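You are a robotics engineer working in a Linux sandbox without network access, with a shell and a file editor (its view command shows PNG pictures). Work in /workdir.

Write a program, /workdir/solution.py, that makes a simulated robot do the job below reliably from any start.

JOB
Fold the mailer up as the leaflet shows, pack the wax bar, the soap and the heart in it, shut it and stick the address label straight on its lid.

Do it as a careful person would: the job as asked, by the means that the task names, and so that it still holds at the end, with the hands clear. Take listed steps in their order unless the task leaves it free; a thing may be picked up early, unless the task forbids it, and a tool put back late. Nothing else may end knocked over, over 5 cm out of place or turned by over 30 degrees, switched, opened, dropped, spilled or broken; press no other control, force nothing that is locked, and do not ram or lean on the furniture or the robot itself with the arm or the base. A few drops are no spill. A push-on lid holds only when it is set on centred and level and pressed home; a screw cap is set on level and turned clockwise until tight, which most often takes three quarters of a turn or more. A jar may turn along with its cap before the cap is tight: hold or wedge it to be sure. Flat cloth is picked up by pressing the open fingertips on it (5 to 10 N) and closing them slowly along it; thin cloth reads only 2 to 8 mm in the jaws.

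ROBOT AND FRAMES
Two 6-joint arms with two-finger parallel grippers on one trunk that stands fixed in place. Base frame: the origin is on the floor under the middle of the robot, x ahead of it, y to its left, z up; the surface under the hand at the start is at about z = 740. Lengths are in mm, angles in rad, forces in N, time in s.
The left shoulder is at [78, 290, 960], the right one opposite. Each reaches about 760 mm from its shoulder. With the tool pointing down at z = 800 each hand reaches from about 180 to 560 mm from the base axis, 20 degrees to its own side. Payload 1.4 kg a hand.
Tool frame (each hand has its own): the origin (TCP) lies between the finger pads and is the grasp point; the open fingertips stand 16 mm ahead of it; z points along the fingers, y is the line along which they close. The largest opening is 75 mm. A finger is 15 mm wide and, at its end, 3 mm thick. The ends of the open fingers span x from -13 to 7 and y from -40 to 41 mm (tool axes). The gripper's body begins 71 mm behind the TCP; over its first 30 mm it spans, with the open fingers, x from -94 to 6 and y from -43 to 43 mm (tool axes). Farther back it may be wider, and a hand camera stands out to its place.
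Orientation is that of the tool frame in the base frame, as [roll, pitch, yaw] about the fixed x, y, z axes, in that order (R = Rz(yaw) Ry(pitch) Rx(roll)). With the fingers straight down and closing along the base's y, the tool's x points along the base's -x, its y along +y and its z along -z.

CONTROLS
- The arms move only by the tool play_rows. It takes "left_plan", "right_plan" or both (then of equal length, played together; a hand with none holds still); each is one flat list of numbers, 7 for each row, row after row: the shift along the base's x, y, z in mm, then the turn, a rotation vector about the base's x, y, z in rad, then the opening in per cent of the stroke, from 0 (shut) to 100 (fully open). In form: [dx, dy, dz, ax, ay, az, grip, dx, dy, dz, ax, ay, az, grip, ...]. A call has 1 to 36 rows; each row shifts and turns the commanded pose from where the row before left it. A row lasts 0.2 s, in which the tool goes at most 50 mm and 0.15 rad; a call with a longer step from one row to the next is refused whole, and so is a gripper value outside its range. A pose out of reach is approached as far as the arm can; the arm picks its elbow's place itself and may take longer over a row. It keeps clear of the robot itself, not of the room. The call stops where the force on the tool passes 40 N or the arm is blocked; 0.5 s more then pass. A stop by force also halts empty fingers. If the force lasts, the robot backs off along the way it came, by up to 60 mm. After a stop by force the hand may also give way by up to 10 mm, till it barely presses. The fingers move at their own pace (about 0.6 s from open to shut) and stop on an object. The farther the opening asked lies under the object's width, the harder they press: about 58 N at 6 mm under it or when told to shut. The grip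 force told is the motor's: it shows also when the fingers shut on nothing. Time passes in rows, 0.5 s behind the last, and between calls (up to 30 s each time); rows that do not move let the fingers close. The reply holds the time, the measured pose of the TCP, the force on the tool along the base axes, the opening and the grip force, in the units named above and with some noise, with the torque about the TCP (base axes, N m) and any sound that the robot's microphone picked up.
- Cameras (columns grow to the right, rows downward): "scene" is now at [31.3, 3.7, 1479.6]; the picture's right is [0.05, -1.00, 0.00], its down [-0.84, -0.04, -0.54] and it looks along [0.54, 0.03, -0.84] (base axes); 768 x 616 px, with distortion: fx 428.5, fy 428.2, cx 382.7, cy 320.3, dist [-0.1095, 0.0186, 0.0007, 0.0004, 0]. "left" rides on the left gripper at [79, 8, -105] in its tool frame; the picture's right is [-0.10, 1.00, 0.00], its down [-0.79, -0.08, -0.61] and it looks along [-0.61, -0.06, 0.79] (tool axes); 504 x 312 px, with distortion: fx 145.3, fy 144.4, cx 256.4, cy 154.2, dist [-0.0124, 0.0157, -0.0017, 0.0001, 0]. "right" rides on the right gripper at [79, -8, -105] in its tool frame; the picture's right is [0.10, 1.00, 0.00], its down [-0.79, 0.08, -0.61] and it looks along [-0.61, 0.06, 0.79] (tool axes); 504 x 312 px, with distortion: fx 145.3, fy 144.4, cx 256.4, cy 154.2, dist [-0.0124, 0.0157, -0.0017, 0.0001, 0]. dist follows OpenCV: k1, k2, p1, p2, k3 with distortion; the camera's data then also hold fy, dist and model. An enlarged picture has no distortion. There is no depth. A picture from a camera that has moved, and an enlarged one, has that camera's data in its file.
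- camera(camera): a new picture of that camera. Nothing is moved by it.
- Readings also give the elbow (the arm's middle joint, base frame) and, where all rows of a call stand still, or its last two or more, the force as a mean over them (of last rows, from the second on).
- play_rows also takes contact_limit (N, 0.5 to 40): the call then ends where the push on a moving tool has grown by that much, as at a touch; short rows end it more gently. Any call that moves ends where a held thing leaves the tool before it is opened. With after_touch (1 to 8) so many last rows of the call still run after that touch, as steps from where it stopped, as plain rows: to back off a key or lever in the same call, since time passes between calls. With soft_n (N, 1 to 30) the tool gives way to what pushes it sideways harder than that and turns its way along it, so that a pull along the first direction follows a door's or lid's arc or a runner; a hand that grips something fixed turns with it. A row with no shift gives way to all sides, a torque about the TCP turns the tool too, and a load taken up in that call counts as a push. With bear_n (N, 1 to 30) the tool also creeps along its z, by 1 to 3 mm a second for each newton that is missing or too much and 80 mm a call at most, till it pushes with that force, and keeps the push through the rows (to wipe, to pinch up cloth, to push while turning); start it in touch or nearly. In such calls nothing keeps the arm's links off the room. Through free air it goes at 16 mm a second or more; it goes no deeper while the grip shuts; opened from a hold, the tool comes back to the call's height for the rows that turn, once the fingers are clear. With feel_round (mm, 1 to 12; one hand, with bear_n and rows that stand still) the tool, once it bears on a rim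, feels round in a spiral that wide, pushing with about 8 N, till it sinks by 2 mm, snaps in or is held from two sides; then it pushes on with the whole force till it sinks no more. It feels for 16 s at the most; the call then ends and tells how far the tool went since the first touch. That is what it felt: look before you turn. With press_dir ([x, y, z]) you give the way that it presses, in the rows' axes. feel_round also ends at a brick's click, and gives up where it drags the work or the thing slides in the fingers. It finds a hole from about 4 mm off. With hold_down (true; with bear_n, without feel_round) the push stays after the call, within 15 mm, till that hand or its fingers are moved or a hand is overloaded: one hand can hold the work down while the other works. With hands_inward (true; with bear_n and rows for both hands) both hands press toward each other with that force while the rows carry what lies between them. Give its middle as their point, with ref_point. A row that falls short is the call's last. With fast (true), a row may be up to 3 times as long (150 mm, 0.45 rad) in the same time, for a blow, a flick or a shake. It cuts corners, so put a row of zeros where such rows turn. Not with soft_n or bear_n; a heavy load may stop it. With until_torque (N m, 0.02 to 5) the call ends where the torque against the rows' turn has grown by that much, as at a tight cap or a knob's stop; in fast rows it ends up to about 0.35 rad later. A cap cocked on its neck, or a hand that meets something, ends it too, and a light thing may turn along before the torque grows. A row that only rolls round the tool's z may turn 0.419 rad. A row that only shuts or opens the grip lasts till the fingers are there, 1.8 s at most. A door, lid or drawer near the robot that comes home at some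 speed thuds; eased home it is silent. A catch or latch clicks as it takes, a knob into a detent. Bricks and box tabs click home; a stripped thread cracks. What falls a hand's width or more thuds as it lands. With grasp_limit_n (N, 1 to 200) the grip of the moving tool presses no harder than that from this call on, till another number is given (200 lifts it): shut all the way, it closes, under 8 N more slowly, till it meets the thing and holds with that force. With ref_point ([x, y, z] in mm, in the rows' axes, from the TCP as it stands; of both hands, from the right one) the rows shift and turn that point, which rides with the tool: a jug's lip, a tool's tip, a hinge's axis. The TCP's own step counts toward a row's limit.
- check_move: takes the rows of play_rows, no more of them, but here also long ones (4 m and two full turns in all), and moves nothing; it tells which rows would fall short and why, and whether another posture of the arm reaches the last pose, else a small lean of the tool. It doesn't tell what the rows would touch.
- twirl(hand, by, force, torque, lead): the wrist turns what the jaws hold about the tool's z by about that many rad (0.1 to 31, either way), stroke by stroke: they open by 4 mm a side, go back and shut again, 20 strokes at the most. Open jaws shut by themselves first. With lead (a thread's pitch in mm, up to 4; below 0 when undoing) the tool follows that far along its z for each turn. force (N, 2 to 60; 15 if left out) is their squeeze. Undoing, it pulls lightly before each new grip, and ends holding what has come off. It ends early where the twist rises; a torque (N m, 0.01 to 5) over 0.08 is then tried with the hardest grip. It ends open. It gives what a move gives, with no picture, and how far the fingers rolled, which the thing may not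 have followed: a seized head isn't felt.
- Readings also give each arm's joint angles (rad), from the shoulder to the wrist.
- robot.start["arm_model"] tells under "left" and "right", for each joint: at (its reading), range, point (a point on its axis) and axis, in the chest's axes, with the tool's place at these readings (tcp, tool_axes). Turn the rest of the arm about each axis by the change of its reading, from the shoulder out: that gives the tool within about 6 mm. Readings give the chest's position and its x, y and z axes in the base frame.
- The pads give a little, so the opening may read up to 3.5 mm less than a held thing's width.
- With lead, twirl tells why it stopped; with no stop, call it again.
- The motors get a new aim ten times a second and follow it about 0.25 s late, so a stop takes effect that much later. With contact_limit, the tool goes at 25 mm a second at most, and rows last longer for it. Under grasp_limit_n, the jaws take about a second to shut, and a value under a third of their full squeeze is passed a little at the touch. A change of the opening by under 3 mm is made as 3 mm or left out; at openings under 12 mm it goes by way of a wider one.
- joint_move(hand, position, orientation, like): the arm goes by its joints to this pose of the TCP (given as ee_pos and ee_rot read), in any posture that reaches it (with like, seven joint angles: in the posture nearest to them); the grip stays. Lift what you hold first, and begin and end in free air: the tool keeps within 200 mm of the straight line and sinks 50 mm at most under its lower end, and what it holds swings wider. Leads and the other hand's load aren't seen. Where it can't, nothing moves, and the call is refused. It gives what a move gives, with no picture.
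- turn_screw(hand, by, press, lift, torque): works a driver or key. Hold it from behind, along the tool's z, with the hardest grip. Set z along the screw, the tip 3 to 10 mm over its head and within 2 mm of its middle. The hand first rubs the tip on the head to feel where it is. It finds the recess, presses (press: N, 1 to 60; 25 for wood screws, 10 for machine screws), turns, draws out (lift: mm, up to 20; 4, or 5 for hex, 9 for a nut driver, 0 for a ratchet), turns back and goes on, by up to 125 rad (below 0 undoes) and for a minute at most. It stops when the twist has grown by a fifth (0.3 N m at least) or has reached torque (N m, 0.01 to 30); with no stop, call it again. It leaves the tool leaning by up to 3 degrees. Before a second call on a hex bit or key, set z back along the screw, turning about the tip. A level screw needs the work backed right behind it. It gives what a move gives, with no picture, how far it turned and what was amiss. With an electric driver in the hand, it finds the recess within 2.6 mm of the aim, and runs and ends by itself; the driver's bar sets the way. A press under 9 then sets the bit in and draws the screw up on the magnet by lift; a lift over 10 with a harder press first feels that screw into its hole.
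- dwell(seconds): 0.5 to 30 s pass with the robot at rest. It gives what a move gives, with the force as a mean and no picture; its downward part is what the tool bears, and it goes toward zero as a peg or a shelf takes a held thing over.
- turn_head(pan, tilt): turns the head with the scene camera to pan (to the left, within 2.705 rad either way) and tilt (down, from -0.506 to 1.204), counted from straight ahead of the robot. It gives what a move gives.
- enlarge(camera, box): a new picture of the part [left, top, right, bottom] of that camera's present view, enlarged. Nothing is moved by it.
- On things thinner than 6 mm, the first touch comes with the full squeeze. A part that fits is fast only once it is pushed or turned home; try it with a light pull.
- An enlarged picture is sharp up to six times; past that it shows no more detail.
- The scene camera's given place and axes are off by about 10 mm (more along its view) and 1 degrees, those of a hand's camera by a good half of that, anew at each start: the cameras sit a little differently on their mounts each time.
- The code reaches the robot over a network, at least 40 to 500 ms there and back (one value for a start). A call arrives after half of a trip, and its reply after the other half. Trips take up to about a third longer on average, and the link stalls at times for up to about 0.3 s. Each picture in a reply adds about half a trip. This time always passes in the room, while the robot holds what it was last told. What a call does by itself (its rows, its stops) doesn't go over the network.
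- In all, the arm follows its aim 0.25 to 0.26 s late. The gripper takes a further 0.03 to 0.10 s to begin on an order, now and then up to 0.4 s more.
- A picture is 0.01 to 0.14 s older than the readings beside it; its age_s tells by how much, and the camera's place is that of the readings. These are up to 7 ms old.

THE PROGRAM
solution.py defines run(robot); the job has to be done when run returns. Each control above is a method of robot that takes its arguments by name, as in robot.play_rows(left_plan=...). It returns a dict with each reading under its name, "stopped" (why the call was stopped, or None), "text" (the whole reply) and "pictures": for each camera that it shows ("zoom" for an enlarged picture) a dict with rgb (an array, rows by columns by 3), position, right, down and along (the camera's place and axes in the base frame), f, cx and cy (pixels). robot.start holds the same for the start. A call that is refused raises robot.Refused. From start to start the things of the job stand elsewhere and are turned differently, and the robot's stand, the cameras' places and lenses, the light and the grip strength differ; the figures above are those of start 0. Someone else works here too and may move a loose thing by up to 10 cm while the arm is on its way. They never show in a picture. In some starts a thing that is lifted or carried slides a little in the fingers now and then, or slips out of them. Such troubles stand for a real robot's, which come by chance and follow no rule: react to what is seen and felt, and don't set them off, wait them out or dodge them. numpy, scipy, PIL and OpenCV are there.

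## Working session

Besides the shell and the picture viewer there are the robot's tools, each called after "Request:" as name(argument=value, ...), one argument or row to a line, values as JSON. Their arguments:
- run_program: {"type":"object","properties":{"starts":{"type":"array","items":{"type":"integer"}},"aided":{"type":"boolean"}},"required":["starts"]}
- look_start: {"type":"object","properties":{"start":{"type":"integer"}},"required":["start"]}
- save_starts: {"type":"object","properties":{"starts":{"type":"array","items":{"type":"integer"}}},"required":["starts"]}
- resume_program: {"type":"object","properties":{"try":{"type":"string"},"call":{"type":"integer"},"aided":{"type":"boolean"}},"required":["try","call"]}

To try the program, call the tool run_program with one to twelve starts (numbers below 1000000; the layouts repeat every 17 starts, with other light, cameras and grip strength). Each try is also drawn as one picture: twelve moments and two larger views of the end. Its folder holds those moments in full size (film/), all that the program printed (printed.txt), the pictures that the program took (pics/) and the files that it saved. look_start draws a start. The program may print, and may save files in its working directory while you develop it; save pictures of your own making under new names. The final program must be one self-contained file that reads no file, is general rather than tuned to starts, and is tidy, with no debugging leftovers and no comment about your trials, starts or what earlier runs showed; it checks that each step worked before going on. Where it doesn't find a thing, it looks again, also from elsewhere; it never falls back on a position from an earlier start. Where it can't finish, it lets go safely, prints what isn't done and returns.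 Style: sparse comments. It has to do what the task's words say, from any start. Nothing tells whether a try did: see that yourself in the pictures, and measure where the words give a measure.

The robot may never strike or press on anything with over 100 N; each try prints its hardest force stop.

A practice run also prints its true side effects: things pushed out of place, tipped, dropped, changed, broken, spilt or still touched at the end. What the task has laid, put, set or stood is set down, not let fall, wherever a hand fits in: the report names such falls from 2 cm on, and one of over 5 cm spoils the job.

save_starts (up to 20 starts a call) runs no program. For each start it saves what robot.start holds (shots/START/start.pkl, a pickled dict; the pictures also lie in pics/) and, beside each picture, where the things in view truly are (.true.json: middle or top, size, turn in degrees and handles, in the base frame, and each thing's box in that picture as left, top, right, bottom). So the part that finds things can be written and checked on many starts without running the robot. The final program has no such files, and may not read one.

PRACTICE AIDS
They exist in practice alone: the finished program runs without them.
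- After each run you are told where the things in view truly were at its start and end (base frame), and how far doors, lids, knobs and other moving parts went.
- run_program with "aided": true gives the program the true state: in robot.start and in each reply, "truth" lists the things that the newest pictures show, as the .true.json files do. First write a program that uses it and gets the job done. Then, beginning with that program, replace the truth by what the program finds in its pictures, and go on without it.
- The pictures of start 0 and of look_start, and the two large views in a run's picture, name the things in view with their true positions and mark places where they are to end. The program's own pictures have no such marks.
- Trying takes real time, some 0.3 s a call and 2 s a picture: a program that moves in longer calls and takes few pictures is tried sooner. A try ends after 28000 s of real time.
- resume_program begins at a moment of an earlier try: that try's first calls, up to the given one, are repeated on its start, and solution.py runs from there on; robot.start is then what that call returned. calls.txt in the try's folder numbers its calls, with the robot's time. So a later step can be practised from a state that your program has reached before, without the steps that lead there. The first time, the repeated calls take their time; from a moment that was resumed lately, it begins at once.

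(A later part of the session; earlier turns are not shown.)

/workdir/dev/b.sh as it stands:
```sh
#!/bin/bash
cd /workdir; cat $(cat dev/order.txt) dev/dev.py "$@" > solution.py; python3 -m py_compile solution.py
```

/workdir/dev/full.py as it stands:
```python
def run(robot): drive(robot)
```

```bash
cd /workdir; cat src/rig.py src/bench.py
```

```text
# Hand poses are those of the fingertips' end, 16 mm ahead of the TCP.
TIP = pose((0, 0, 16.0))
DEG = math.pi / 180
PARK = {h: pose((240, 450 * SIDE[h], 960), turn(Z, 35 * SIDE[h]) @ DOWN) for h in HANDS}


class Failed(Exception):
    pass


def expect(good, otherwise):
    if not good:
        raise Failed(otherwise)


def frame(z, y):
    z = unit(z)
    y = unit(y - z * np.dot(y, z))
    return np.column_stack([np.cross(y, z), y, z])


def blend(a, b, s):
    return pose(a[:3, 3] * (1 - s) + b[:3, 3] * s, rot(rotvec(b[:3, :3] @ a[:3, :3].T) * s) @ a[:3, :3])


def shifted(t, d):
    return pose(t[:3, 3] + d, t[:3, :3])


class Arm:
    """One arm's true kinematics: joint offsets, sag, the base's and the camera's mounting."""

    SPREAD = vec(1, 2, 2, 5, 2, 1.5, 25, 6, 10, 1, 1, 1, 5, 5, 5, 0.7, 0.7, 0.7, 0.1, 0.1, 0.3, 0.5)
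    EXPECTED = np.concatenate([np.zeros(18), (0.03, -0.05, 0.5, 1.0)])

    def __init__(self, hand):
        self.hand = hand
        self.x = self.EXPECTED.copy()
        self.mount = None
        self.shots = []
        self.tip_ray = None

    def load(self, q):
        t, p, a = chain(self.hand, q)
        masses = ((1.2, (p[1] + p[2]) / 2), (1.0, (p[2] + p[3]) / 2), (0.45, p[4]), (0.4, p[5]), (0.7, apply(t, (-40, 0, -90))))
        m, c = vec(*[m for m, _ in masses]), vec(*[c for _, c in masses])
        return vec(*[9.81e-3 * np.cross(m[j - 1:] @ (c[j - 1:] - p[j]), -Z) @ a[j] for j in range(1, 5)])

    def base(self, x):
        foot = pose((60, 300 * SIDE[self.hand], 919))
        return foot @ nudge(np.concatenate([x[6:9], x[9:12] * DEG])) @ inv(foot)

    def slack(self, x, load):
        return (x[:6] + np.concatenate([[0], x[18:22] * load, [0]])) * DEG

    def tip(self, q, x=None, load=None):
        x = self.x if x is None else x
        return self.base(x) @ chain(self.hand, q + self.slack(x, self.load(q) if load is None else load))[0] @ TIP

    def lens(self, x=None):
        x = self.x if x is None else x
        return self.mount @ nudge(np.concatenate([x[12:15], x[15:18] * DEG]))

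    def joints(self, t):
        """Joint readings that put the fingertips at t, and the room left to the joints' limits."""
        q, room = solve_arm(self.hand, inv(self.base(self.x)) @ t @ inv(TIP))
        q = q - self.slack(self.x, self.load(q))
        return q, min(room + 0.1 if room > -0.1 and q[2] > 0.25 else room, (q - Q_MIN).min(), (Q_MAX - q).min())

    def lever(self, q):
        """Joint torques in N m for each newton that the fingertips exert."""
        t, p, a = chain(self.hand, q)
        return np.cross(a, (t @ TIP)[:3, 3] - p) / 1000

    def fit(self):
        def error(x):
            lens, out = self.lens(x), [0.5 * (x - self.EXPECTED) / self.SPREAD]
            for q, load, seen, _ in self.shots:
                t, s = self.tip(q, x, load), seen @ inv(lens)
                out += [t[:3, 3] - s[:3, 3], cv2.Rodrigues(t[:3, :3] @ s[:3, :3].T)[0].ravel() * 3 / DEG]
            if self.tip_ray is not None:
                v = apply(inv(lens), (5.5, 0, 0))
                out.append((v[:2] - self.tip_ray * v[2]) * (3, 1))
            return np.concatenate(out)

        fit = optimize.least_squares(error, self.x, loss="soft_l1", x_scale=self.SPREAD, max_nfev=12)
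        self.x = fit.x
        return np.linalg.norm(fit.fun[22:22 + 6 * len(self.shots)].reshape(-1, 6), axis=1)


class Way:
    """A point on a hand's path: the fingertips' pose, the gap of the jaws and the force to exert."""

    def __init__(self, t=None, gap=None, force=(0, 0, 0)):
        self.t, self.gap, self.force = t, gap, np.asarray(force, float)

    def after(self, last):
        return Way(last.t if self.t is None else self.t, last.gap if self.gap is None else self.gap, self.force)


class Rig:
    """Moves both hands to true poses and takes pictures whose cameras are placed truly."""

    GAIN = vec(80, 80, 80, 10, 10, 10)
    FLEX = vec(0, 0.03, 0.03, 0.7, 0.9, 0.9) * DEG
    STICTION = vec(0.2, 0.3, 0.3, 0.22, 0.2, 0.2) * DEG

    def __init__(self, robot):
        self.robot = robot
        self.reply = robot.start
        self.arm = {h: Arm(h) for h in HANDS}
        self.way, self.sent, self.aim, self.lead = {}, {}, {}, {}
        self.scene_fix = np.eye(4)
        self.scene = None
        self.clicked = False
        for h in HANDS:
            self.rest(h, self.width(h))
            self.arm[h].mount = inv(self.reading(h) @ TIP) @ View(robot.start["pictures"][h]).given

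    def rest(self, hand, gap):
        self.way[hand], self.sent[hand] = Way(self.at(hand), gap), self.reading(hand)
        self.aim[hand], self.lead[hand] = self.joints(hand), np.zeros(6)

    def reading(self, hand):
        return pose(self.reply[hand + "_ee_pos"], Rotation.from_euler("xyz", self.reply[hand + "_ee_rot"]).as_matrix())

    def joints(self, hand):
        return solve_arm(hand, self.reading(hand))[0]

    def at(self, hand):
        q = self.joints(hand)
        return self.arm[hand].tip(q - self.FLEX * self.GAIN * (self.aim.get(hand, q) - q))

    def tip(self, hand):
        return self.at(hand)[:3, 3]

    def width(self, hand):
        return self.reply[hand + "_grip_width"]

    def force(self, hand):
        """What the fingertips exert, from how far the joints trail their aim."""
        q = self.joints(hand)
        return np.linalg.lstsq(self.arm[hand].lever(q) / self.GAIN[:, None], self.aim[hand] - q, rcond=None)[0]

    def legs(self, paths):
        paths = {h: p if isinstance(p, list) else [p] for h, p in paths.items() if p is not None}
        here = {h: self.way[h] for h in paths}
        for i in range(max(map(len, paths.values()))):
            ways = {h: p[min(i, len(p) - 1)] for h, p in paths.items()}
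            there = {h: (w if isinstance(w, Way) else Way(w)).after(here[h]) for h, w in ways.items()}
            yield here, there
            here = there

    def move(self, paths, step=30.0, **options):
        """Goes straight from point to point of each hand's path, by step mm a row. Tells whether it got to the end."""
        rows = []
        for here, there in self.legs(paths):
            n = max(max(np.linalg.norm(b.t[:3, 3] - here[h].t[:3, 3]) / step, np.linalg.norm(b.force - here[h].force) / 3,
                        np.linalg.norm(rotvec(b.t[:3, :3] @ here[h].t[:3, :3].T)) / min(0.13, 0.03 + 0.007 * step))
                    for h, b in there.items())
            n = max(1, math.ceil(n - 1e-6))
            for s in np.arange(1, n + 1) / n:
                rows.append({h: Way(blend(here[h].t, b.t, s), here[h].gap * (1 - s) + b.gap * s, here[h].force * (1 - s) + b.force * s)
                             for h, b in there.items()})
        return self.play(rows, **options)

    def travel(self, paths, **options):
        """Goes through free air from point to point by the joints, so that every pose on the way can be reached."""
        rows = []
        for here, there in self.legs(paths):
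            ends = {h: [np.clip(self.arm[h].joints(w[h].t)[0], Q_MIN + 0.02, Q_MAX - 0.02) for w in (here, there)] for h in here}
            n = math.ceil(max(np.abs((b - a) / (0.09, 0.1, 0.1, 0.12, 0.12, 0.13)).max() for a, b in ends.values()) + 1e-6)
            for s in np.arange(1, n + 1) / n:
                rows.append({h: Way(self.arm[h].tip(a + (b - a) * s), there[h].gap) for h, (a, b) in ends.items()})
        return self.play(rows, **options)

    def play(self, rows, holding=False, **options):
        """Plays the rows. Card that yields in the jaws is told as a loss too: that ends the rows only when holding."""
        hands, steps = list(rows[0]), []
        sent, aim, lead = dict(self.sent), dict(self.aim), dict(self.lead)
        for number, row in enumerate(rows):
            last, d = dict(sent), {}
            for h, way in row.items():
                q = self.arm[h].joints(way.t)[0]
                q = q + self.arm[h].lever(q) @ way.force * (1 / self.GAIN + self.FLEX)
                q = np.clip(q, Q_MIN + 0.015, Q_MAX - 0.015)
                aim[h], lead[h] = q, np.clip(lead[h] + 2 * (q - aim[h]), -self.STICTION, self.STICTION)
                sent[h] = chain(h, q + lead[h])[0]
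                d[h] = np.concatenate([sent[h][:3, 3] - last[h][:3, 3], rotvec(sent[h][:3, :3] @ last[h][:3, :3].T)])
            n = math.ceil(max(max(np.linalg.norm(v[:3]) / 49, np.linalg.norm(v[3:]) / 0.147, 1e-3) for v in d.values()))
            steps += [(number, {h: (d[h] / n, row[h], blend(last[h], sent[h], (k + 1) / n), aim[h], lead[h]) for h in hands}) for k in range(n)]
        for i in range(0, len(steps), 36):
            numbers, part = zip(*steps[i:i + 36])
            plans = {h + "_plan": [float(v) for s in part for v in (*s[h][0], np.clip(s[h][1].gap / 0.75, 0, 100))] for h in hands}
            self.ask("play_rows", **plans, **options)
            for h in hands:
                _, self.way[h], self.sent[h], self.aim[h], self.lead[h] = part[-1][h]
            stopped = self.reply["stopped"] or ""
            if stopped or "out of reach" in self.reply["text"]:
                for h in hands:
                    self.rest(h, self.way[h].gap)
                at = re.search(r"in row (\d+)", stopped)
                if holding or not at or "left the tool" not in stopped:
                    return False
                return self.play(rows[numbers[min(int(at[1]), len(numbers)) - 1] + 1:] or rows[-1:], len(rows) == 1, **options)
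        return True

    def settle(self, hand, target, within=1.0, axes=np.eye(3), tries=3):
        """Shifts the aim until the fingertips are at the target along the given axes."""
        for _ in range(tries):
            miss = (target - self.tip(hand)) @ axes.T @ axes
            if np.linalg.norm(miss) < within:
                break
            way = self.way[hand]
            self.move({hand: Way(shifted(way.t, 0.8 * miss), force=way.force)})

    def ask(self, control, **arguments):
        reply = getattr(self.robot, control)(**arguments)
        self.clicked |= "click" in reply["text"]
        if "left_ee_pos" in reply:
            self.reply = reply
        return reply

    def grip(self, hand, gap, **options):
        self.move({hand: Way(gap=gap, force=self.way[hand].force)}, **options)

    def scene_view(self):
        self.scene = View(self.ask("camera", camera="scene")["pictures"]["scene"])
        self.scene.pose = self.scene.given @ self.scene_fix
        return self.scene

    def close_up(self, point, radius):
        s = self.scene
        uv = s.project(point)
        half = radius * s.f[0] / np.linalg.norm(point - s.pose[:3, 3]) * vec(1, s.h / s.w)
        box = np.clip(np.concatenate([uv - half, uv + half]), 0, (s.w, s.h, s.w, s.h))
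        view = View(self.ask("enlarge", camera="scene", box=[int(v) for v in box])["pictures"]["zoom"])
        view.pose = s.pose
        return view

    def hand_view(self, hand, box=None):
        if box is None:
            view = View(self.ask("camera", camera=hand)["pictures"][hand])
        else:
            view = View(self.ask("enlarge", camera=hand, box=box)["pictures"]["zoom"])
        view.pose = self.at(hand) @ self.arm[hand].lens()
        return view

    def look_at(self, point):
        d = point - vec(30, 0, 1480)
        pan, tilt = math.atan2(d[1], d[0]), math.atan2(-d[2], math.hypot(d[0], d[1]))
        self.ask("turn_head", pan=pan, tilt=min(tilt, 1.2))
        return self.scene_view()


def backed(t, back, up=0.0):
    return shifted(t @ pose((0, 0, -back)), up * Z)


def about(crease, angle):
    return crease @ pose((0, 0, 0), turn(Y, -angle)) @ inv(crease)


def lies_at(mailer, place, within):
    return np.linalg.norm(mailer.place[:3, 3] - place[:3, 3]) < within and abs(wrap(yaw_of(mailer.place) - yaw_of(place))) < within / 2


def curve(x, table):
    values = np.array(list(table.values()), float)
    return np.apply_along_axis(lambda column: np.interp(x, list(table), column), 0, values)


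class Bench:
    """The mailer as last seen, and the hands' ways told in its coordinates. With side -1, left and right are swapped."""

    def __init__(self, rig, mailer, edge):
        self.rig, self.mailer, self.edge, self.tries = rig, mailer, edge, 0
        self.turn_to(R)

    def turn_to(self, hand):
        self.worker, self.holder, self.side = hand, OTHER[hand], -SIDE[hand]

    def way(self, p, lean, force=(0, 0, 0), gap=0.0, off=(0, 0, 0)):
        s, place = self.side, self.mailer.place
        t = hand_pose(vec(s, 1, 1) * p, s * lean[0], lean[1], 90 + s * (lean[2] - 90))
        return Way(place @ t @ pose(-vec(1, s, 1) * off), gap, place[:3, :3] @ (vec(s, 1, 1) * force))

    def name(self, part):
        return part if part in PANELS else self.worker + " " + part

    def on(self, part, p, angles=None):
        """The point p of the flat blank, and the part's inward normal, with the creases at these angles."""
        flip = vec(self.side, 1, 1)
        t = Mailer(np.eye(4), self.mailer.angle | {self.name(n): a for n, a in (angles or {}).items()}).poses()[self.name(part)]
        return flip * apply(t, flip * p), flip * t[:3, 2]

    def push(self, part, angles, p, lean, force=0.0, **more):
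        """The fingertips at the point p of a part as it stands at these angles, pushing it on."""
        point, normal = self.on(part, p, angles)
        return self.way(point, lean, force * normal, **more)

    def fold(self, hand, ways, hold=4.0):
        """Pushes along the ways, adding force across the tool where the fingertips are pushed aside, and holds the last."""
        rig, extra = self.rig, np.zeros(3)
        for way in ways:
            rig.move({hand: Way(way.t, way.gap, way.force + extra)}, 6)
            miss, axis = way.t[:3, 3] - rig.tip(hand), way.t[:3, 2]
            extra = 0.75 * extra + 0.06 * (miss - axis * (miss @ axis))
            extra *= min(1.0, 2.5 / np.linalg.norm(extra))
            if DEEP: rig.close_up(rig.tip(hand), 80); show(rig, 'fold ' + angles(rig.robot)[0], self.mailer.place, [hand])
        if hold:
            rig.ask("dwell", seconds=hold)

    def standing(self):
        """Points on what stands up of the mailer."""
        dots = self.mailer.dots()[::2]
        return np.concatenate([dots[dots[:, 2] > TABLE + 8], [self.mailer.place[:3, 3]]])

    def go(self, hand, way, load=0):
        """Takes the hand, with a load of that radius, through free air to the way, round the mailer, the other arm and what stands about."""
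        rig, arm = self.rig, self.rig.arm[hand]
        other = Shape(rig.arm[OTHER[hand]], rig.at(OTHER[hand]), rig.width(OTHER[hand]))
        dots, gap = self.standing(), max(way.gap, rig.way[hand].gap, rig.width(hand))

        def room(q):
            shape = Shape(arm, arm.tip(q), gap)
            balls = shape.balls()
            low = balls[:, 2] - balls[:, 3] - TABLE
            stands = np.minimum(np.maximum(balls[:, 1] - balls[:, 3] + 260, low - 80), self.edge + 500 - balls[:, 0] - balls[:, 3])
            near = min(shape.distance(dots).min(), np.linalg.norm(dots - shape.t[:3, 3], axis=1).min() - load)
            return vec(near, shape.apart(other) - 10, shape.off_trunk(), low.min() - 15, stands.min())

        start, end = (np.clip(arm.joints(t)[0], Q_MIN + 0.02, Q_MAX - 0.02) for t in (rig.way[hand].t, way.t))
        near = [np.minimum(room(q), 22) - 2 for q in (start, end)]
        dice, best = np.random.RandomState(0), (-1e9, None)
        for i in range(80):
            bend = dice.randn(2, 6) * 0.35 + dice.randn(6) * 0.5 + (0, -0.9, -0.6, 0.9, 0, 0)
            vias = start + (end - start) * np.sort(dice.rand(2, 1), 0) + bend * min(i * 0.03, 0.6)
            path = [start, *np.clip(vias, Q_MIN + 0.1, Q_MAX - 0.1), end] if i else [start, end]
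            worst = 0.0
            for q in (a + (b - a) * s for a, b in zip(path, path[1:]) for s in np.linspace(1, 0, int(np.abs(b - a).max() * 10) + 2)[:-1]):
                wanted = np.minimum(np.minimum(*[n + 25 * np.abs(q - e).max() for n, e in zip(near, (start, end))]), 20)
                worst = min(worst, (room(q) - wanted).min())
                if worst <= best[0]:
                    break
            best = max(best, (worst, path), key=lambda b: b[0])
            if worst == 0:
                break
        if i: log('go', hand, i, best[0])
        return rig.travel({hand: [Way(arm.tip(q), way.gap) for q in best[1][1:-1]] + [way]}, holding=load > 0)

    def parked(self, hand):
        return np.linalg.norm(self.rig.tip(hand) - PARK[hand][:3, 3]) < 40

    def unmoved(self):
        """Tells whether the mailer still lies where it did."""
        before = self.mailer
        self.look()
        if not lies_at(self.mailer, before.place, 12):
            return False
        self.mailer = before
        return True

    def approach(self, hand, way):
        self.go(hand, way)
        expect(not self.parked(OTHER[hand]) or self.unmoved(), "the mailer has been moved")

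    def press(self, hand, p, lean, force, gap=0.0):
        """Holds the mailer down at p with the shut fingers."""
        down = self.way(p, lean, gap=gap)
        self.approach(hand, Way(backed(down.t, 20, 60), gap))
        self.rig.move({hand: backed(down.t, 6, 10)})
        self.rig.move({hand: [down, Way(force=-force * Z)]}, 8)

    def leave(self, hand, back=20, up=60, gap=None):
        rig = self.rig
        here = rig.at(hand)
        rig.way[hand] = Way(here, rig.way[hand].gap, rig.force(hand))
        rig.move({hand: [here, Way(gap=gap), backed(here, 12), backed(here, back), backed(here, back, up)]}, 25)

    def park(self, *hands):
        for hand in hands or HANDS:
            if not self.parked(hand):
                self.go(hand, Way(PARK[hand], 0))

    def look(self, *creases, radius=260):
        """Finds the mailer's place and the angles of the given creases, each within its range, anew."""
        rig = self.rig
        view = rig.close_up(apply(self.mailer.place, (0, 30, 60)), radius)
        hidden = arm_mask(view, shapes_now(rig))

        groups = [[self.name(n) for n in c[0].split("+")] for c in creases]

        def fit(mailer):
            mailer = fit_mailer([(view, hidden)], mailer, [], (14, 8))[0]
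            for i, (_, *angles) in enumerate(creases):
                mailer = scan_crease(view, hidden, mailer, groups[i], angles, sum(groups[i + 1:], []))
            return fit_mailer([(view, hidden)], mailer, sum(groups, []))

        best = fit(self.mailer)
        if best[1] < 0.7:
            best = max(best, fit(search_mailer(view, hidden, self.mailer)), key=lambda b: b[1])
        log('look', best[1], brief(best[0]), *angles(rig.robot)); keep(overlay(view, best[0], hidden))
        if best[1] > 0.25:
            self.mailer = best[0]
        else:
            expect(radius < 400, "the mailer is not to be made out")
            self.look(*creases, radius=420)
        return self.mailer.angle

    def carry(self, hand, place, tilt=np.eye(4)):
        """Slides the mailer, held in the hand, to another place and tilts it there. Gives the hand's pose without the tilt."""
        rig, start = self.rig, self.mailer.place
        held = inv(start) @ rig.way[hand].t
        rig.move({hand: [blend(start, place, s) @ held for s in np.linspace(0, 1, 5)] + [place @ tilt @ held]}, 12)
        self.mailer = Mailer(place, self.mailer.angle)
        return place @ held
```

```bash
cd /workdir; cat src/fold.py src/shut.py src/label.py
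```

```text
GRIP = 15


def raise_back(b, most):
    """Rolls a finger under the end of the tuck, lifts the lid on it and pushes the back wall over."""
    rig = b.rig

    def roll(p, lean, force=(0, 0, 0), lean_x=0):
        return b.way(p, (lean_x, lean, 180), force, off=(0, -2, 0))

    def lifted(angle, lean, y=293, push=3, lean_x=0):
        p = b.on("tuck", (-30, y, 0), {"back": angle, "lid": angle, "tuck": angle / 4})[0]
        inward = unit(vec(-30, 59, 0) - p)
        return roll(p, lean, push * inward + 0.1 * angle * np.cross(inward, X), lean_x)

    def at(angle, force=0.0):
        return b.push("back", {"back": angle}, (-30, 104, -1.5), (0, max(135 - angle, 5), 180), force)

    b.press(R, (-25, -42, 2), (-1, -53, 179), 15)
    if b.mailer.angle["back"] < 25:
        b.go(L, roll((-30, 303, 45), -20))
        rig.move({L: [roll((-30, 302, 15), -20), roll((-30, 301, 0), -20), roll((-30, 301, 0), -20, (0, 0, -2))]}, 8)
        rig.move({L: [roll((-30, 294, 0), lean, force) for lean, force in ((-20, (0, -1, -2)), (-20, (0, -4, -2)), (-20, (0, -3, -0.5)), (-5, (0, -3, -0.5)))]
                     + [lifted(0.5, 5), lifted(1.5, 20), lifted(2.5, 56), lifted(4, 62, 275, 1)]}, 4)
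        rig.move({L: [lifted(8, 62, 275, 0, -20), b.way((-30, 255, 80), (-33, 65, 183))]}, 8); Q(b, 'under', (0, 90, 10), [L])
        if b.look(("back", 0, 40), ("lid", 0, 30), ("tuck", 0, 20))["back"] < 6:
            b.leave(L)
            return b.leave(R)
        rig.move({L: [b.way((-30, y, z), lean) for y, z, lean in ((226, 91, (-32, 72, 185)), (181, 87, (-28, 72, 185)), (135, 87, (-24, 71, 180)),
                                                                  (102, 80, (-15, 57, 180)), (73, 68, (-10, 45, 180)))]}, 10)
    else:
        b.go(L, Way(backed(at(b.mailer.angle["back"] - 20).t, 50), 0))
    rig.move({R: Way(force=-20 * Z)})
    rig.move({L: [at(a, 2) for a in (85, 100, 112, 125)] + [at(138, 8), at(most, 12)]}, 12)
    rig.ask("dwell", seconds=4); Q(b, 'over', (0, 50, 40), [L])
    rig.move({L: [at(a) for a in (140, 130, 115, 100, 85)] + [b.way((-30, 120, 50), (-10, 55, 180)), b.way((-30, 200, 120), (-10, 45, 180))]}, 14)
    b.mailer = b.mailer.bent({"back": 85, "lid": 0, "tuck": 0, "left back ear": -15, "right back ear": -15})
    b.leave(R)


def raise_front(b):
    rig, a = b.rig, b.mailer.angle
    grab = b.push("tuck", {}, (-30, 275, CARD / 2), (-25, 90 - a["back"] - a["lid"] - a["tuck"], 180), gap=50)
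    b.approach(L, Way(backed(grab.t, 50), 50))
    rig.move({L: grab}, 15)
    rig.grip(L, 0, grasp_limit_n=GRIP)
    expect(rig.width(L) > 1, "the tuck is not in the fingers")
    level_again = b.carry(L, level(425, 45, -25), about(PANELS["back"].crease, -24))
    low = (0, -54, 180)
    b.go(R, b.way((-35, -140, 40), low))
    rig.move({R: [b.way((-35, -135, 7), low), b.way((-35, -102, 5), low)]}, 12)
    rig.move({L: level_again}, 10)
    b.leave(L, 50, 10, gap=40)
    b.press(L, (-30, 16, 2), (-22, 3, 180), 22, 16)
    b.look(("front", 5, 35), ("back", 65, 95))
    over_front(b)


def over_front(b):
    rig = b.rig

    def at(angle, force=0):
        return b.push("front", {"front": angle}, (-35, -103, -1.5), (0, -np.interp(angle, (30, 70, 90, 110, 130), (56, 36, 28, 36, 50)), 180), force)

    rig.move({R: [at(20, 4), at(45, 5)]}, 8)
    b.fold(R, [at(a, np.interp(a, (65, 100, 130, 140), (5.5, 3.3, 3.3, 8))) for a in range(50, 141, 10)]); S(b, 'over')
    rig.move({R: [at(a) for a in (130, 110, 90, 65)] + [b.way((-35, -140, 75), (0, -45, 180))]}, 14)
    b.leave(L)


def hold_front(b, x=-58, lean=-40):
    """Pinches the front wall with the hand that doesn't work on this side, and stands the wall up."""
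    rig, hand, angle = b.rig, b.holder, b.mailer.angle["front"]
    grab = b.push("front", {}, (x, -96, CARD / 2), (lean, 0, 180), gap=36)
    grab.t = pose(grab.t[:3, 3], about(b.mailer.crease("front"), angle - 90)[:3, :3] @ grab.t[:3, :3])
    b.approach(hand, Way(backed(grab.t, 25, 35), 36))
    rig.move({hand: grab}, 12)
    rig.grip(hand, 0, grasp_limit_n=GRIP)
    expect(rig.width(hand) > 1, "the front wall is not in the fingers")
    if angle < 86:
        rig.move({hand: about(b.mailer.crease("front"), 87 - angle) @ grab.t})
        b.mailer.angle["front"] = 87


def fold_ears(b):
    rig, hand = b.rig, b.worker
    ears = {"front ear": ((137, -92, -2), {0: (35, -18, -6), 40: (41, -22, -12), 80: (52, -7, -11), 120: (46, 5, -10), 160: (36, 10, -10)}),
            "back ear": ((140, 85, -2), {0: (55, 10, -70), 30: (55, 5, -70), 60: (60, -6, -68), 75: (57, -16, -45), 90: (54, -12, -15),
                                         120: (43, -20, -10), 160: (39, -25, -18)})}
    for ear, (p, leans) in ears.items():
        def at(angle, force=0.0):
            return b.push(ear, {ear: angle}, p, curve(angle, leans), force)

        now = b.mailer.angle[b.name(ear)]
        if now > 82:
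            continue
        before = at(now - 25)
        b.go(hand, Way(backed(before.t, 45, 15), 0))
        rig.move({hand: [before, at(now, 1)]}, 12)
        b.fold(hand, [at(a, curve(a, {75: 2.0, 100: 1.2})) for a in (*range(0, 151, 15), 160) if a > now + 5]); S(b, ear)
        rig.move({hand: [at(a) for a in (150, 125, 100)] + [shifted(backed(at(85).t, 20), 50 * Z)]}, 14); S(b, 'rest')
        b.mailer.angle[b.name(ear)] = 98


def side_way(b, outer, over, force=0.0):
    """The inner finger on the side flap, with the outer wall at one angle and the inner wall turned on from it by another."""
    total = outer + over
    gap = curve(total, {70: 0, 110: 60, 180: 60, 225: 44, 250: 28})
    lean = curve(total, {30: 50, 70: 40, 100: 30, 180: 20, 225: 10, 250: 3})
    top = min(0.7 * over, 90)
    return b.push("inner", {"outer": outer, "top": top, "inner": over - top}, (208, -35, -1.5), (lean, curve(total, {60: 0, 120: -10}), -90), force,
                  gap=gap, off=(0, gap / 2, 0))


def raise_side(b):
    """Raises the outer side wall and breaks the creases at its top."""
    rig, hand = b.rig, b.worker
    held = rig.way[b.holder].t
    rig.move({b.holder: shifted(pose(held[:3, 3], turn(b.mailer.place[:3, 1], -6 * b.side) @ held[:3, :3]), 22 * Z)}, 10)
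    low = (49, 0, -90)
    b.go(hand, b.way((255, -38, 40), low))
    rig.move({hand: [b.way((246, -38, 8), low), b.way((212, -38, 7), low)]}, 12); Q(b, 'under')
    rig.move({b.holder: [held, Way(force=-12 * Z)]}, 8); Q(b, 'down')
    b.fold(hand, [side_way(b, a, 10, 1.5) for a in range(10, 91, 16)] + [side_way(b, 90, a, 3) for a in range(25, 101, 15)], 2)
    Q(b, 'up')
    back = [side_way(b, *a) for a in ((90, 80), (80, 55), (60, 35), (35, 25))]
    rig.move({hand: back + [shifted(back[-1].t, 60 * Z)]}, 14); Q(b, 'rest')


def stand_back(b):
    """Pushes the back wall upright by the lid's wing; only then do its ears fit under the side wall's top."""
    rig, hand, back = b.rig, b.worker, b.mailer.angle["back"]

    def at(angle, force=0.0):
        return b.push("wing", {"back": angle}, (120, 184, -1), (55, -12, 0), force, gap=60, off=(0, -30, 0))

    b.go(hand, Way(backed(at(back - 6).t, 45), 60))
    rig.move({hand: [at(back - 6), at(back, 0.5), at(91, 1.2), at(91, 1.2)]}, 5); Q(b, 'stand', (0, 60, 60))
    rig.move({hand: [at(80), backed(at(80).t, 45)]}, 8)


def roll_side(b):
    """Holds the outer wall shut with one finger, rolls the inner wall over with the other and draws its tabs into the slots."""
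    rig, hand = b.rig, b.worker

    def cup(over, outer=90, force=(-2, 0, -3)):
        top = min(0.65 * over, 90)
        angles = {"outer": outer, "top": top, "inner": over - top}
        inner = b.on("inner", (207, -35, 0), angles)[0]
        outer = b.on("outer", (98.25 + curve(over, {50: 54, 90: 42, 135: 28, 160: 22}), -35, 0), angles)[0]
        dx, _, dz = outer - inner
        return b.way((inner + outer) / 2, (math.degrees(math.atan2(-dz, dx)), -12, -90), force, math.hypot(dx, dz))

    def astride(gap, z, lean=0, force=(-0.5, 0, 0)):
        return b.way((98.5 + (62 - z) * max(-lean, 0) * DEG - max(gap, 9) / 2, -35, z), (lean, -12, -90), force, gap)

    first = cup(60, 85, (0, 0, 0))
    before = pose(apply(about(b.mailer.crease(b.name("outer")), b.mailer.angle[b.name("outer")] - 95), first.t[:3, 3]), first.t[:3, :3])
    b.go(hand, Way(shifted(before, b.mailer.place[:3, :3] @ (36 * b.side, 0, 12)), first.gap))
    rig.move({hand: [before, first, cup(65, 90, (-2, 0, -1))]}, 10, grasp_limit_n=25); Q(b, 'cup')
    b.fold(hand, [cup(over) for over in range(80, 129, 16)], 0); Q(b, 'over')
    rig.move({hand: [astride(44, 26, 12), astride(40, 13), astride(40, 13, -11), astride(31, 13, -11)]}, 5); Q(b, 'low')
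    for _ in range(3):
        rig.move({hand: [astride(22, 13, -9), astride(12, 13.5, -5), astride(0, 14, -1), astride(0, 14, 2), astride(0, 14, 2)] + [astride(0, 14)] * 3}, 2); Q(b, 'shut')
        if rig.width(hand) < 11:
            break
    wall = apply(inv(b.mailer.place), rig.tip(hand))[0] * b.side

    def along(z, gap, force=0):
        return b.way((wall, -35, z), (0, -12, -90), (0, 0, -force), gap)

    rig.move({hand: [Way(gap=15)] * 2 + [along(18, 15)]}, 8); Q(b, 'open')
    rig.grip(hand, 0, grasp_limit_n=4); Q(b, 'light')
    rig.move({hand: [along(4, 0, 20), along(4, 0, 20), along(5, 0)]}, 3); Q(b, 'down')
    rig.move({hand: [along(5, 20), along(8, 40), along(40, 60), b.way((110, -35, 125), (15, -12, -90), gap=70)]}, 12, grasp_limit_n=GRIP); Q(b, 'off')


def seat_side(b):
    """Presses on the side wall's top till the tabs click."""
    rig, hand = b.rig, b.worker

    def at(z, force=0):
        return b.way((95, -22, z), (-2, -18, 0), (0, 0, -force))

    b.approach(hand, at(90))
    rig.move({hand: at(74)}, 8)
    rig.settle(hand, at(74).t[:3, 3])
    rig.move({hand: [Way(shifted(rig.way[hand].t, -9 * Z), force=-f * Z) for f in (0, 5)]}, 6); Q(b, 'on')
    for force in (12, 19, 26):
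        if force < 20 or not rig.clicked:
            rig.move({hand: Way(force=-force * Z)}); Q(b, 'f%d' % force)
    b.leave(hand); Q(b, 'off')


def fold_tuck(b):
    rig, hand, a = b.rig, b.worker, b.mailer.angle
    flat = inv(b.mailer.bent({"back": 90, "lid": 0, "tuck": 0}).poses()["tuck"]) @ b.way((50, 59, 211), (50, 0, 0)).t

    def at(tuck, lid=0.0):
        return b.mailer.bent({"tuck": tuck, "lid": a["lid"] + lid}).poses()["tuck"] @ flat

    b.go(hand, Way(backed(at(a["tuck"]), 30, 15), 40))
    rig.move({hand: at(a["tuck"])}, 12)
    rig.grip(hand, 0, grasp_limit_n=25); Q(b, 'pinch', (0, 40, 190))
    rig.move({hand: [at(tuck, -tuck / 12) for tuck in np.linspace(a["tuck"], 93, 8)]}, 10)
    rig.ask("dwell", seconds=3); Q(b, 'over', (0, 40, 190)); S(b, 'over', (0, 20, 130))
    rig.move({hand: [at(75, -3), at(50)]}, 12); Q(b, 'back', (0, 40, 190))
    b.leave(hand, 35, 15, gap=40)
    a["tuck"] = 45


def twist_wing(b):
    """Breaks the wing's crease in a pinch: a push on the flat wing would bend the lid instead."""
    rig, hand, now = b.rig, b.worker, b.mailer.angle[b.name("wing")]
    flat = b.push("wing", {"wing": 0}, (124, 192, CARD / 2), (57, -b.mailer.angle["lid"], 0)).t

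    def at(angle):
        return about(b.mailer.crease(b.name("wing")), angle) @ flat

    b.go(hand, Way(backed(at(now), 40), 44))
    rig.move({hand: at(now)}, 12)
    rig.grip(hand, 0, grasp_limit_n=25); Q(b, 'pinch', (87 * b.side, 30, 130))
    rig.move({hand: [at(a) for a in np.linspace(now, 78, 6)] + [Way()] * 3}, 10); Q(b, 'twist', (87 * b.side, 30, 130))
    rig.move({hand: [at(55), at(38), Way(gap=30), Way(), backed(at(38), 40)]}, 12); Q(b, 'free', (87 * b.side, 30, 130))
    b.mailer.angle[b.name("wing")] = 35


def fold_wing(b, most=158):
    rig, hand = b.rig, b.worker

    def at(angle, force=0.0):
        return b.push("wing", {"wing": angle}, (133, 180, -2), (57, curve(angle, {-25: 8, 0: 12, 30: 10, 120: -20, 155: -38}), 0), force)

    if b.mailer.angle[b.name("wing")] < 30:
        twist_wing(b)
    now = b.mailer.angle[b.name("wing")]
    b.go(hand, Way(backed(at(now - 30).t, 35), 0))
    rig.move({hand: [at(now - 30), at(now, 0.7)]}, 12)
    b.fold(hand, [at(a, curve(a, {45: 1.5, 75: 2.6, 100: 1.9})) for a in (*range(50, most - 7, 15), most) if a > now]); S(b, 'wing', (0, 20, 130))
    rig.move({hand: [at(a) for a in (most - 12, 120, 95)] + [backed(at(80).t, 30, 10)]}, 14); Q(b, 'rest', (87 * b.side, 30, 130))
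    b.mailer.angle[b.name("wing")] = 90


def shut_lid(b):
    """Wedges the corner of lid and tuck between the fingers and leads it down until the tuck is behind the front wall."""
    rig, hand = b.rig, b.worker

    def corner(lid, tuck, across=0.0, along=0.0, gap=None):
        """The front finger on the tuck, pushing across and along the lid, and the rear one on the lid or a gap away."""
        def tips(angle):
            return [b.on(part, (10, 236.9 + d, 0), {"lid": lid, "tuck": angle})[0] for part, d in (("lid", -26), ("tuck", 42))]

        rear, front = tips(max(tuck, 112))
        span, normal = rear - front, b.on("lid", Z, {"lid": lid})[1]
        gap = gap or np.linalg.norm(span)
        way = b.way(tips(tuck)[1] + gap / 2 * unit(span), (33, 0, 0), across * normal + along * np.cross(X, normal), gap)
        way.t = pose(way.t[:3, 3], turn(b.mailer.place[:3, 0], math.degrees(math.atan2(span[2], span[1]))) @ way.t[:3, :3])
        return way

    def pressing(lid, force):
        return b.push("lid", {"lid": lid, "tuck": 100}, (10, 205, 0), (22, -25, 0), force, gap=62, off=(0, -31, 0))

    lid = b.mailer.angle["lid"]
    b.approach(hand, Way(backed(corner(lid, 22, gap=66).t, 10, 10), 66))
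    rig.move({hand: [corner(lid, 35, gap=66), corner(lid + 1, 60, 0.5, 1.5, 66), corner(lid + 3, 85, 0, 3, 64), corner(lid + 4, 106, 0, 4, 58)]}, 8); V(b, 'pushed', False)
    rig.move({hand: [corner(lid + 4, 112, 0, 4)] * 3 + [corner(lid + 4, 121, 0, 3)] * 5}, grasp_limit_n=25); V(b, 'wedged', False)
    rig.move({hand: [corner(a, 121, 2.2, curve(a, {20: 3.0, 60: 1.5})) for a in np.linspace(lid + 4, 68, 7)[1:]]}, 6); V(b, 'led', False)
    rig.move({hand: [pressing(a, f) for a, f in ((72, 2.5), (72, 2.5), (80, 3.5), (90, 4))]}, 6); V(b, 'down', False)
    for f in (8, 14):
        rig.move({hand: Way(force=-f * Z)}); Q(b, 'f', (0, -50, 60))
    rig.ask("dwell", seconds=3)
    b.leave(hand); Q(b, 'off', (0, -50, 60))


LABEL = flat_outline(vec((32, -42), (32, 42)))
FEEDER_TOP = 815.0


def whiteness(view, blot):
    return cv2.morphologyEx(view.rgb.min(2), cv2.MORPH_CLOSE, np.ones((blot, blot), np.uint8)).astype(np.float32)


def search_label(view, hidden, middle, reach, yaws):
    """Where on the level of middle a white label stands out most from the ground round it."""
    cell, k = 2.5, 29
    n = int(reach / cell) + k
    grid = middle + cell * np.moveaxis(np.mgrid[-n:n + 1, -n:n + 1, :1], 0, -1)[:, :, 0]
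    uv = view.project(grid)
    white = np.log(view.sample(whiteness(view, 3), uv, 90) + 15)
    white[view.sample(hidden, uv) > 0.5] = np.log(90)
    best = (-1e9, None)
    for yaw in yaws:
        inner, outer = (cv2.fillPoly(np.zeros((2 * k + 1,) * 2, np.uint8), [np.int32((p @ turn(Z, yaw)[:2, :2].T / cell + k)[:, ::-1] * 16)], 1, shift=4)
                        for p in (LABEL, LABEL + 12 * np.sign(LABEL)))
        outer[inner > 0] = 0
        score = cv2.matchTemplate(white.astype(np.float32), np.float32(inner / inner.sum() - outer / outer.sum()), cv2.TM_CCORR)
        i, j = np.unravel_index(score.argmax(), score.shape)
        best = max(best, (score[i, j], pose(grid[i + k, j + k], turn(Z, yaw))), key=lambda b: b[0])
    return best[1]


def fit_label(view, hidden, place, spread, reaches=(14, 8, 4, 2, 2)):
    """Fits the label's pose, free to change by about spread (mm and degrees); gives it with the share of its rim that fits."""
    rim, along = (np.column_stack([p, np.zeros(len(p))]) for p in along_polygon(LABEL, 2.0))
    scale = view.f[0] / np.linalg.norm(place[:3, 3] - view.pose[:3, 3])
    white, x = whiteness(view, int(3 * scale) | 1), np.zeros(6)

    def model(x):
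        return place @ nudge(x * spread * np.repeat((1, DEG), 3))

    for reach in scale * vec(*reaches) / 1.5:
        uv = view.project(apply(model(x), rim))
        normal = view.project(apply(model(x), rim + np.cross(along, Z))) - uv
        side = view.project(apply(model(x), rim + along)) - uv
        across = side[:, ::-1] * (1, -1) / (np.linalg.norm(side, axis=1, keepdims=True) + 1e-9)
        normal = across * np.sign((across * normal).sum(1, keepdims=True))
        s = np.arange(-reach - 2, reach + 2.01, 0.25)
        line = ndimage.gaussian_filter1d(view.sample(white, uv[:, None] + s[None, :, None] * normal[:, None]), 2, axis=1)
        drop = (line[:, :-16] - line[:, 16:]) * np.minimum(line[:, :-16] / np.percentile(line, 85), 1) ** 3
        uv = uv + s[8 + drop.argmax(1), None] * normal
        free = view.inside(uv, 4) & (view.sample(hidden, uv) < 0.5)
        ok = free & (drop.max(1) > 0.2 * np.percentile(line, 85))

        def error(x):
            return np.concatenate([((view.project(apply(model(x), rim)) - uv) * normal).sum(1) * ok, 0.3 * x])

        fit = optimize.least_squares(error, x, loss="cauchy", f_scale=max(reach / 4, 0.7), max_nfev=15)
        x = fit.x
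    return model(x), (ok & (np.abs(fit.fun[:-6]) < max(1.2, 0.7 * scale))).sum() / max(free.sum(), 50)


def find_label(b):
    """Finds the label on its feeder, where need be with the right hand's camera."""
    rig, middle = b.rig, vec(450, -420, FEEDER_TOP)
    for y in (None, -330, -450):
        if y:
            b.go(R, Way(hand_pose((400, y, FEEDER_TOP + 170), -10, 0, 180), 75))
        view = rig.hand_view(R) if y else rig.close_up(middle, 300)
        place = search_label(view, arm_mask(view, shapes_now(rig)), middle, 230, range(-180, 0, 4))
        view = view if y else rig.close_up(place[:3, 3], 110)
        place, share = fit_label(view, arm_mask(view, shapes_now(rig)), place, vec(10, 10, 0, 0, 0, 10))
        log('label', place[:3, 3], yaw_of(place), share)
        if share > 0.6:
            return place
    raise Failed("the label is not to be seen on its feeder")


def label_pinch(slant, roll, pitch=45, depth=14):
    """The hand's pose in the label's frame when it holds the label's near end."""
    return pose((0, depth - 42, 0), turn(X, -pitch) @ frame(turn(Z, slant) @ Y, roll * Z))


def take_label(b):
    """Peels the label off its feeder. Gives its pose in the hand."""
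    rig, arm = b.rig, b.rig.arm[R]
    place = find_label(b)

    def merit(choice):
        shapes = [Shape(arm, backed(place @ label_pinch(*choice), back), 34) for back in (0, 50)]
        return min(min(s.room * 100, s.off_trunk(), 25) for s in shapes) - 0.2 * abs(choice[0])

    choice = max(((slant, roll) for slant in range(-30, 11, 5) for roll in (1, -1)), key=merit); log(choice, merit(choice))
    b.go(R, Way(backed(place @ label_pinch(*choice), 45, 10), 34))
    view = rig.hand_view(R, [150, 60, 360, 190]); keep(view.rgb)
    place, share = fit_label(view, arm_mask(view, shapes_now(rig)[1:]), place, vec(10, 10, 3, 0, 0, 5))
    log('label', place[:3, 3], yaw_of(place), share)
    expect(share > 0.6, "the label is not where it was")
    pinch = place @ label_pinch(*choice)
    rig.move({R: [backed(pinch, 25), pinch]}, 6)
    rig.settle(R, pinch[:3, 3])
    low = rig.way[R].t
    rig.move({R: [Way(shifted(low, 12 * s * Z), 34 * (1 - s)) for s in (0.2, 0.4, 0.6, 0.8, 1, 1, 1)]}, grasp_limit_n=GRIP)
    rig.move({R: [shifted(low, 30 * Z), shifted(low, 90 * Z)]}, 6); LS(b, place, 'up', False)
    return inv(label_pinch(*choice, 0, 7))


def label_goal(b):
    return b.mailer.place @ pose((20, 0, 64))


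def label_in_hand(rig, held):
    """The label's pose in the hand, with its shift and turn in the fingers as they are seen."""
    view, pinch = rig.close_up((rig.at(R) @ held)[:3, 3], 130), pose((0, -35, 0))
    drooping = rig.at(R) @ held @ pinch @ pose((0, 0, 0), turn(X, -7)) @ inv(pinch)
    seen, share = fit_label(view, arm_mask(view, shapes_now(rig)), drooping, vec(5, 3, 1, 4, 1, 5), (20, 12, 6, 3, 2)); keep(view.rgb)
    change = inv(rig.at(R) @ held) @ seen
    log('in hand', share, change[:3, 3], rotvec(change[:3, :3]) / DEG)
    expect(share > 0.45, "the label is not in the fingers")
    return held @ pinch @ level(apply(change, pinch[:3, 3])[0], 0, yaw_of(change), 0) @ inv(pinch)


def stick_label(b, held):
    rig = b.rig

    def hanging(up, pitch=34):
        return label_goal(b) @ pose((0, 42, up), turn(X, -pitch)) @ pose((0, -42, 0)) @ inv(held)

    def finger(x, y, up=0.0, force=0.0):
        return Way(label_goal(b) @ hand_pose((x, y, up), -30, 8, 170), 0, -force * Z)

    for _ in range(3):
        b.go(R, Way(hanging(90, 16), 0), 85)
        if b.unmoved():
            break
    for up in (80, 74):
        rig.move({R: hanging(up, 16)}, 10)
        held = label_in_hand(rig, held)
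    goal = label_goal(b)
    rig.move({R: hanging(26)}, 14)
    rig.move({R: [hanging(12), hanging(3)]}, 4)
    rig.move({R: goal @ pose((0, -22, 1), turn(X, -28)) @ pose((0, 22, 0)) @ inv(held)}, 4); LS(b, goal, 'lying', False)
    b.go(L, Way(backed(finger(0, 22).t, 20, 30), 0))
    rig.move({L: [finger(0, 22, 6), finger(0, 22), finger(0, 22, 0, 7)]}, 6)
    end = rig.way[R].t
    rig.move({R: [Way(end @ pose((0, 6 * np.sign(end[2, 1]), 0)), 14)] * 3})
    rig.move({R: [shifted(rig.way[R].t, -back * goal[:3, 1] + up * Z) for back, up in ((25, 0), (50, 30))]}, 4); LS(b, goal, 'off', False)
    b.park(R)
    rig.move({L: [finger(0, 22), finger(0, 22, 8)]}, 8)
    for x, y in ((0, -10), (0, -34), (-22, -34), (-22, 0), (-22, 34), (0, 34), (22, 34), (22, 0), (22, -34)):
        rig.move({L: [finger(x, y, 8), finger(x, y), finger(x, y, 0, 6), finger(x, y), finger(x, y, 8)]}, 12)
    b.leave(L)
    b.park(L); S(b, 'end', rad=150)


def check_label(b):
    rig = b.rig
    b.look()
    view = rig.close_up(label_goal(b)[:3, 3], 130)
    hidden = arm_mask(view, shapes_now(rig))
    place = search_label(view, hidden, label_goal(b)[:3, 3], 30, yaw_of(b.mailer.place) + np.arange(-20, 21, 4))
    place, share = fit_label(view, hidden, place, vec(10, 10, 0, 0, 0, 10))
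    on_lid = inv(b.mailer.place) @ place; log('on lid', share, on_lid[:3, 3], yaw_of(on_lid))
    expect(share > 0.6 and abs(on_lid[0, 3]) < 55 and abs(on_lid[1, 3] - 1.5) < 16, "the label is not all on the lid")
    expect(abs(yaw_of(on_lid)) < 5, "the label is askew")
```

```bash
cd /workdir; cat dev/dev.py; dev/b.sh dev/full.py
```

```text
import os, sys, time, pickle, traceback
np.set_printoptions(precision=1, suppress=True, linewidth=200)
LOG = open('log.txt', 'w')
def log(*a):
    print(*[round(float(v), 2) if isinstance(v, (float, np.floating)) else v for v in a], file=LOG, flush=True)

class Spy:
    def __init__(s, robot, n=0):
        s._r = robot; s.n = n; s.truth = robot.start.get('truth'); s.start = robot.start; s.Refused = robot.Refused; s.t = 0
    def __getattr__(s, k):
        f = getattr(s._r, k)
        def g(**kw):
            s.n += 1
            r = f(**kw)
            if r.get('truth'): s.truth = r['truth']
            s.t = r.get('time_s', s.t)
            if r.get('stopped'): log('   STOP', s.n, r['stopped'][:150])
            if k != 'play_rows' and 'heard' in r['text']: log('   HEARD', s.n, k, [l for l in r['text'].split('\n') if 'heard' in l])
            if k == 'play_rows':
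                for l in r['text'].split('\n'):
                    if not l.startswith(('time_s', 'left_', 'right_', 'chest', 'head pan', 'left joints', 'right joints', 'stopped', 'stops so far')): log('   TEXT', s.n, l[:170])
            return r
        return g

def _pack(o):
    if isinstance(o, Spy): return ('@robot',)
    if type(o) is globals().get(type(o).__name__) and type(o).__module__ == __name__ and hasattr(o, '__dict__'):
        return ('@obj', type(o).__name__, {k: _pack(v) for k, v in o.__dict__.items()})
    if isinstance(o, dict): return {k: _pack(v) for k, v in o.items() if k not in ('pictures',)}
    if isinstance(o, list): return [_pack(v) for v in o]
    return o
def _unpack(o, robot):
    if isinstance(o, tuple) and len(o) and isinstance(o[0], str) and o[0] == '@robot': return robot
    if isinstance(o, tuple) and len(o) and isinstance(o[0], str) and o[0] == '@obj':
        x = object.__new__(globals()[o[1]]); x.__dict__.update({k: _unpack(v, robot) for k, v in o[2].items()}); return x
    if isinstance(o, dict): return {k: _unpack(v, robot) for k, v in o.items()}
    if isinstance(o, list): return [_unpack(v, robot) for v in o]
    return o
def checkpoint(name, state, spy):
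    log('CHECKPOINT', name, 'call', spy.n, 't', spy.t, 'cpu', round(time.process_time()))
    pickle.dump((spy.n, _pack(state)), open(f'cp_{name}.pkl', 'wb'))
def restore(path, robot):
    n, st = pickle.load(open('/workdir/runs/' + path, 'rb')); spy = Spy(robot, n)
    return _unpack(st, spy), spy
_last = {}
def angles(spy):
    now = {t['name'].replace('mailer ', '').replace('left ', 'L').replace('right ', 'R').replace(' wall', '').replace(' ear', 'E').replace('wall ',''): round(t['now']) for t in spy.truth or [] if 'now' in t}
    now |= {'@': (*[round(c) for c in t['centre']], round(t['yaw']), t['tilt']) for t in spy.truth or [] if t['name'] == 'mailer'}
    out = ' '.join(f'{k}={v}' for k, v in now.items() if (v != _last.get(k) if k == '@' else abs(v - _last.get(k, 0)) > 1))
    _last.update({k: v for k, v in now.items() if k == '@' or abs(v - _last.get(k, 0)) > 1})
    return [out]
def show(rig, tag, B=None, hands=HANDS):
    Bi = inv(B) if B is not None else np.eye(4)
    log(rig.robot.n, tag, *[f"{h[0].upper()}{apply(Bi, rig.tip(h))} e{Bi[:3,:3]@(rig.tip(h)-rig.way[h].t[:3,3])} f{Bi[:3,:3]@rig.force(h)} g{rig.width(h)}" for h in hands])
def brief(m):
    return f"[{m.place[0,3]:.1f} {m.place[1,3]:.1f} {yaw_of(m.place):.1f}] "+' '.join(f"{k.replace('left ','L').replace('right ','R').replace(' ear','E')}={v:.1f}" for k,v in m.angle.items() if abs(v)>0.05)
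_k = [0]
def snap(rig, p, rad=200, tag=''):
    v = rig.close_up(np.asarray(p, float), rad); log(rig.robot.n, '  snap', _k[0], tag, *angles(rig.robot)); cv2.imwrite(f's{_k[0]:02d}.jpg', v.rgb[..., ::-1]); _k[0] += 1
    return v
def hsnap(rig, h, box=None):
    v = rig.hand_view(h, box); log(rig.robot.n, '  hsnap', _k[0], *angles(rig.robot)); cv2.imwrite(f's{_k[0]:02d}.jpg', v.rgb[..., ::-1]); _k[0] += 1
    return v
def overlay(view, m, hidden=None):
    im = view.rgb.copy()
    e = Edges(view, m, PANELS, np.zeros((view.h, view.w), np.float32) if hidden is None else hidden)
    if hidden is not None: im[hidden > .5] //= 2
    for p, ev in zip(e.uv, e.evidence()): cv2.circle(im, tuple(np.int32(p * 8)), 12, (255, 255, 0) if ev > .5 else (255, 0, 255), -1, cv2.LINE_AA, 3)
    return im
def keep(im):
    cv2.imwrite(f's{_k[0]:02d}.jpg', im[..., ::-1]); _k[0] += 1
def S(b, tag, p=(0, 20, 50), rad=230):
    show(b.rig, tag, b.mailer.place); snap(b.rig, apply(b.mailer.place, p), rad)
def recentre(b):
    rig=b.rig; d=np.append(np.mean([a.x[6:8] for a in rig.arm.values()],0),0)
    for h,a in rig.arm.items(): a.x[6:9]-=d; rig.way[h]=Way(shifted(rig.way[h].t,-d),rig.way[h].gap,rig.way[h].force)
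    rig.scene.pose=shifted(rig.scene.pose,-d); rig.scene_fix=inv(rig.scene.given)@rig.scene.pose; b.mailer.place=shifted(b.mailer.place,-d)
def P(b,tag):
    out=[]
    for p in ((0,70,50),(0,-62,40),(95*b.side,0,60)): b.rig.close_up(apply(b.mailer.place,p),25); out+=angles(b.rig.robot)
    show(b.rig,tag+' '+' '.join(out),b.mailer.place)
DEEP=False
def Q(b,tag,p=None,hands=None):
    b.rig.close_up(apply(b.mailer.place,(92*b.side,0,50) if p is None else p),25)
    show(b.rig,tag+' '+angles(b.rig.robot)[0],b.mailer.place,hands or [b.worker])
def resync(b):
    rig=b.rig; rig.reply=rig.robot.start; rig.clicked=False
    for h in HANDS:
        t=rig.sent[h]; off=np.linalg.norm(rig.reading(h)[:3,3]-t[:3,3])
        rig.ask('joint_move',hand=h,position=[float(v) for v in t[:3,3]],orientation=[float(v) for v in Rotation.from_matrix(t[:3,:3]).as_euler('xyz')])
        log('resync',h,off,np.linalg.norm(rig.reading(h)[:3,3]-t[:3,3]))
    b.look()
def LS(b,place,tag,hand=True):
    snap(b.rig,b.rig.tip(R)+(20,0,0),110); show(b.rig,tag+' '+str([(t['centre'],t['yaw'],t['tilt'],t['foot_top_z']) for t in b.rig.robot.truth or [] if t['name']=='address label']),place,[R])
    if hand: hsnap(b.rig,R,[150,90,360,220])
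def parked(b):
    rig=b.rig; rig.reply=rig.robot.start
    for h in HANDS: rig.rest(h,0)
    resync(b)
SHUT={'lid':91,'tuck':88,'back':90,'front':90,'left wing':89,'right wing':89}
def drive(robot, cp=None, first=0, last=13, prep=None):
    if cp: 
        (b,),robot=restore(cp,robot); b.tries=0
        if prep: prep(b)
        else: resync(b)
    else:
        robot=Spy(robot); b=survey(Rig(robot)); checkpoint('survey',[b],robot)
    for i,(name,*step) in list(enumerate(STEPS))[first:last+1]:
        try:
            log('====',i,name); carry_out(b,*step); checkpoint(str(i),[b],robot)
        except Exception as e:
            log('FAILED',traceback.format_exc()[-700:])
            break
def V(b,tag,pic=True):
    if pic: snap(b.rig,apply(b.mailer.place,(0,0,110)),150); hsnap(b.rig,b.worker,[130,40,380,195])
    else: b.rig.close_up(apply(b.mailer.place,(0,-40,110)),60)
    show(b.rig,tag+' '+angles(b.rig.robot)[0],b.mailer.place,[b.worker])
```

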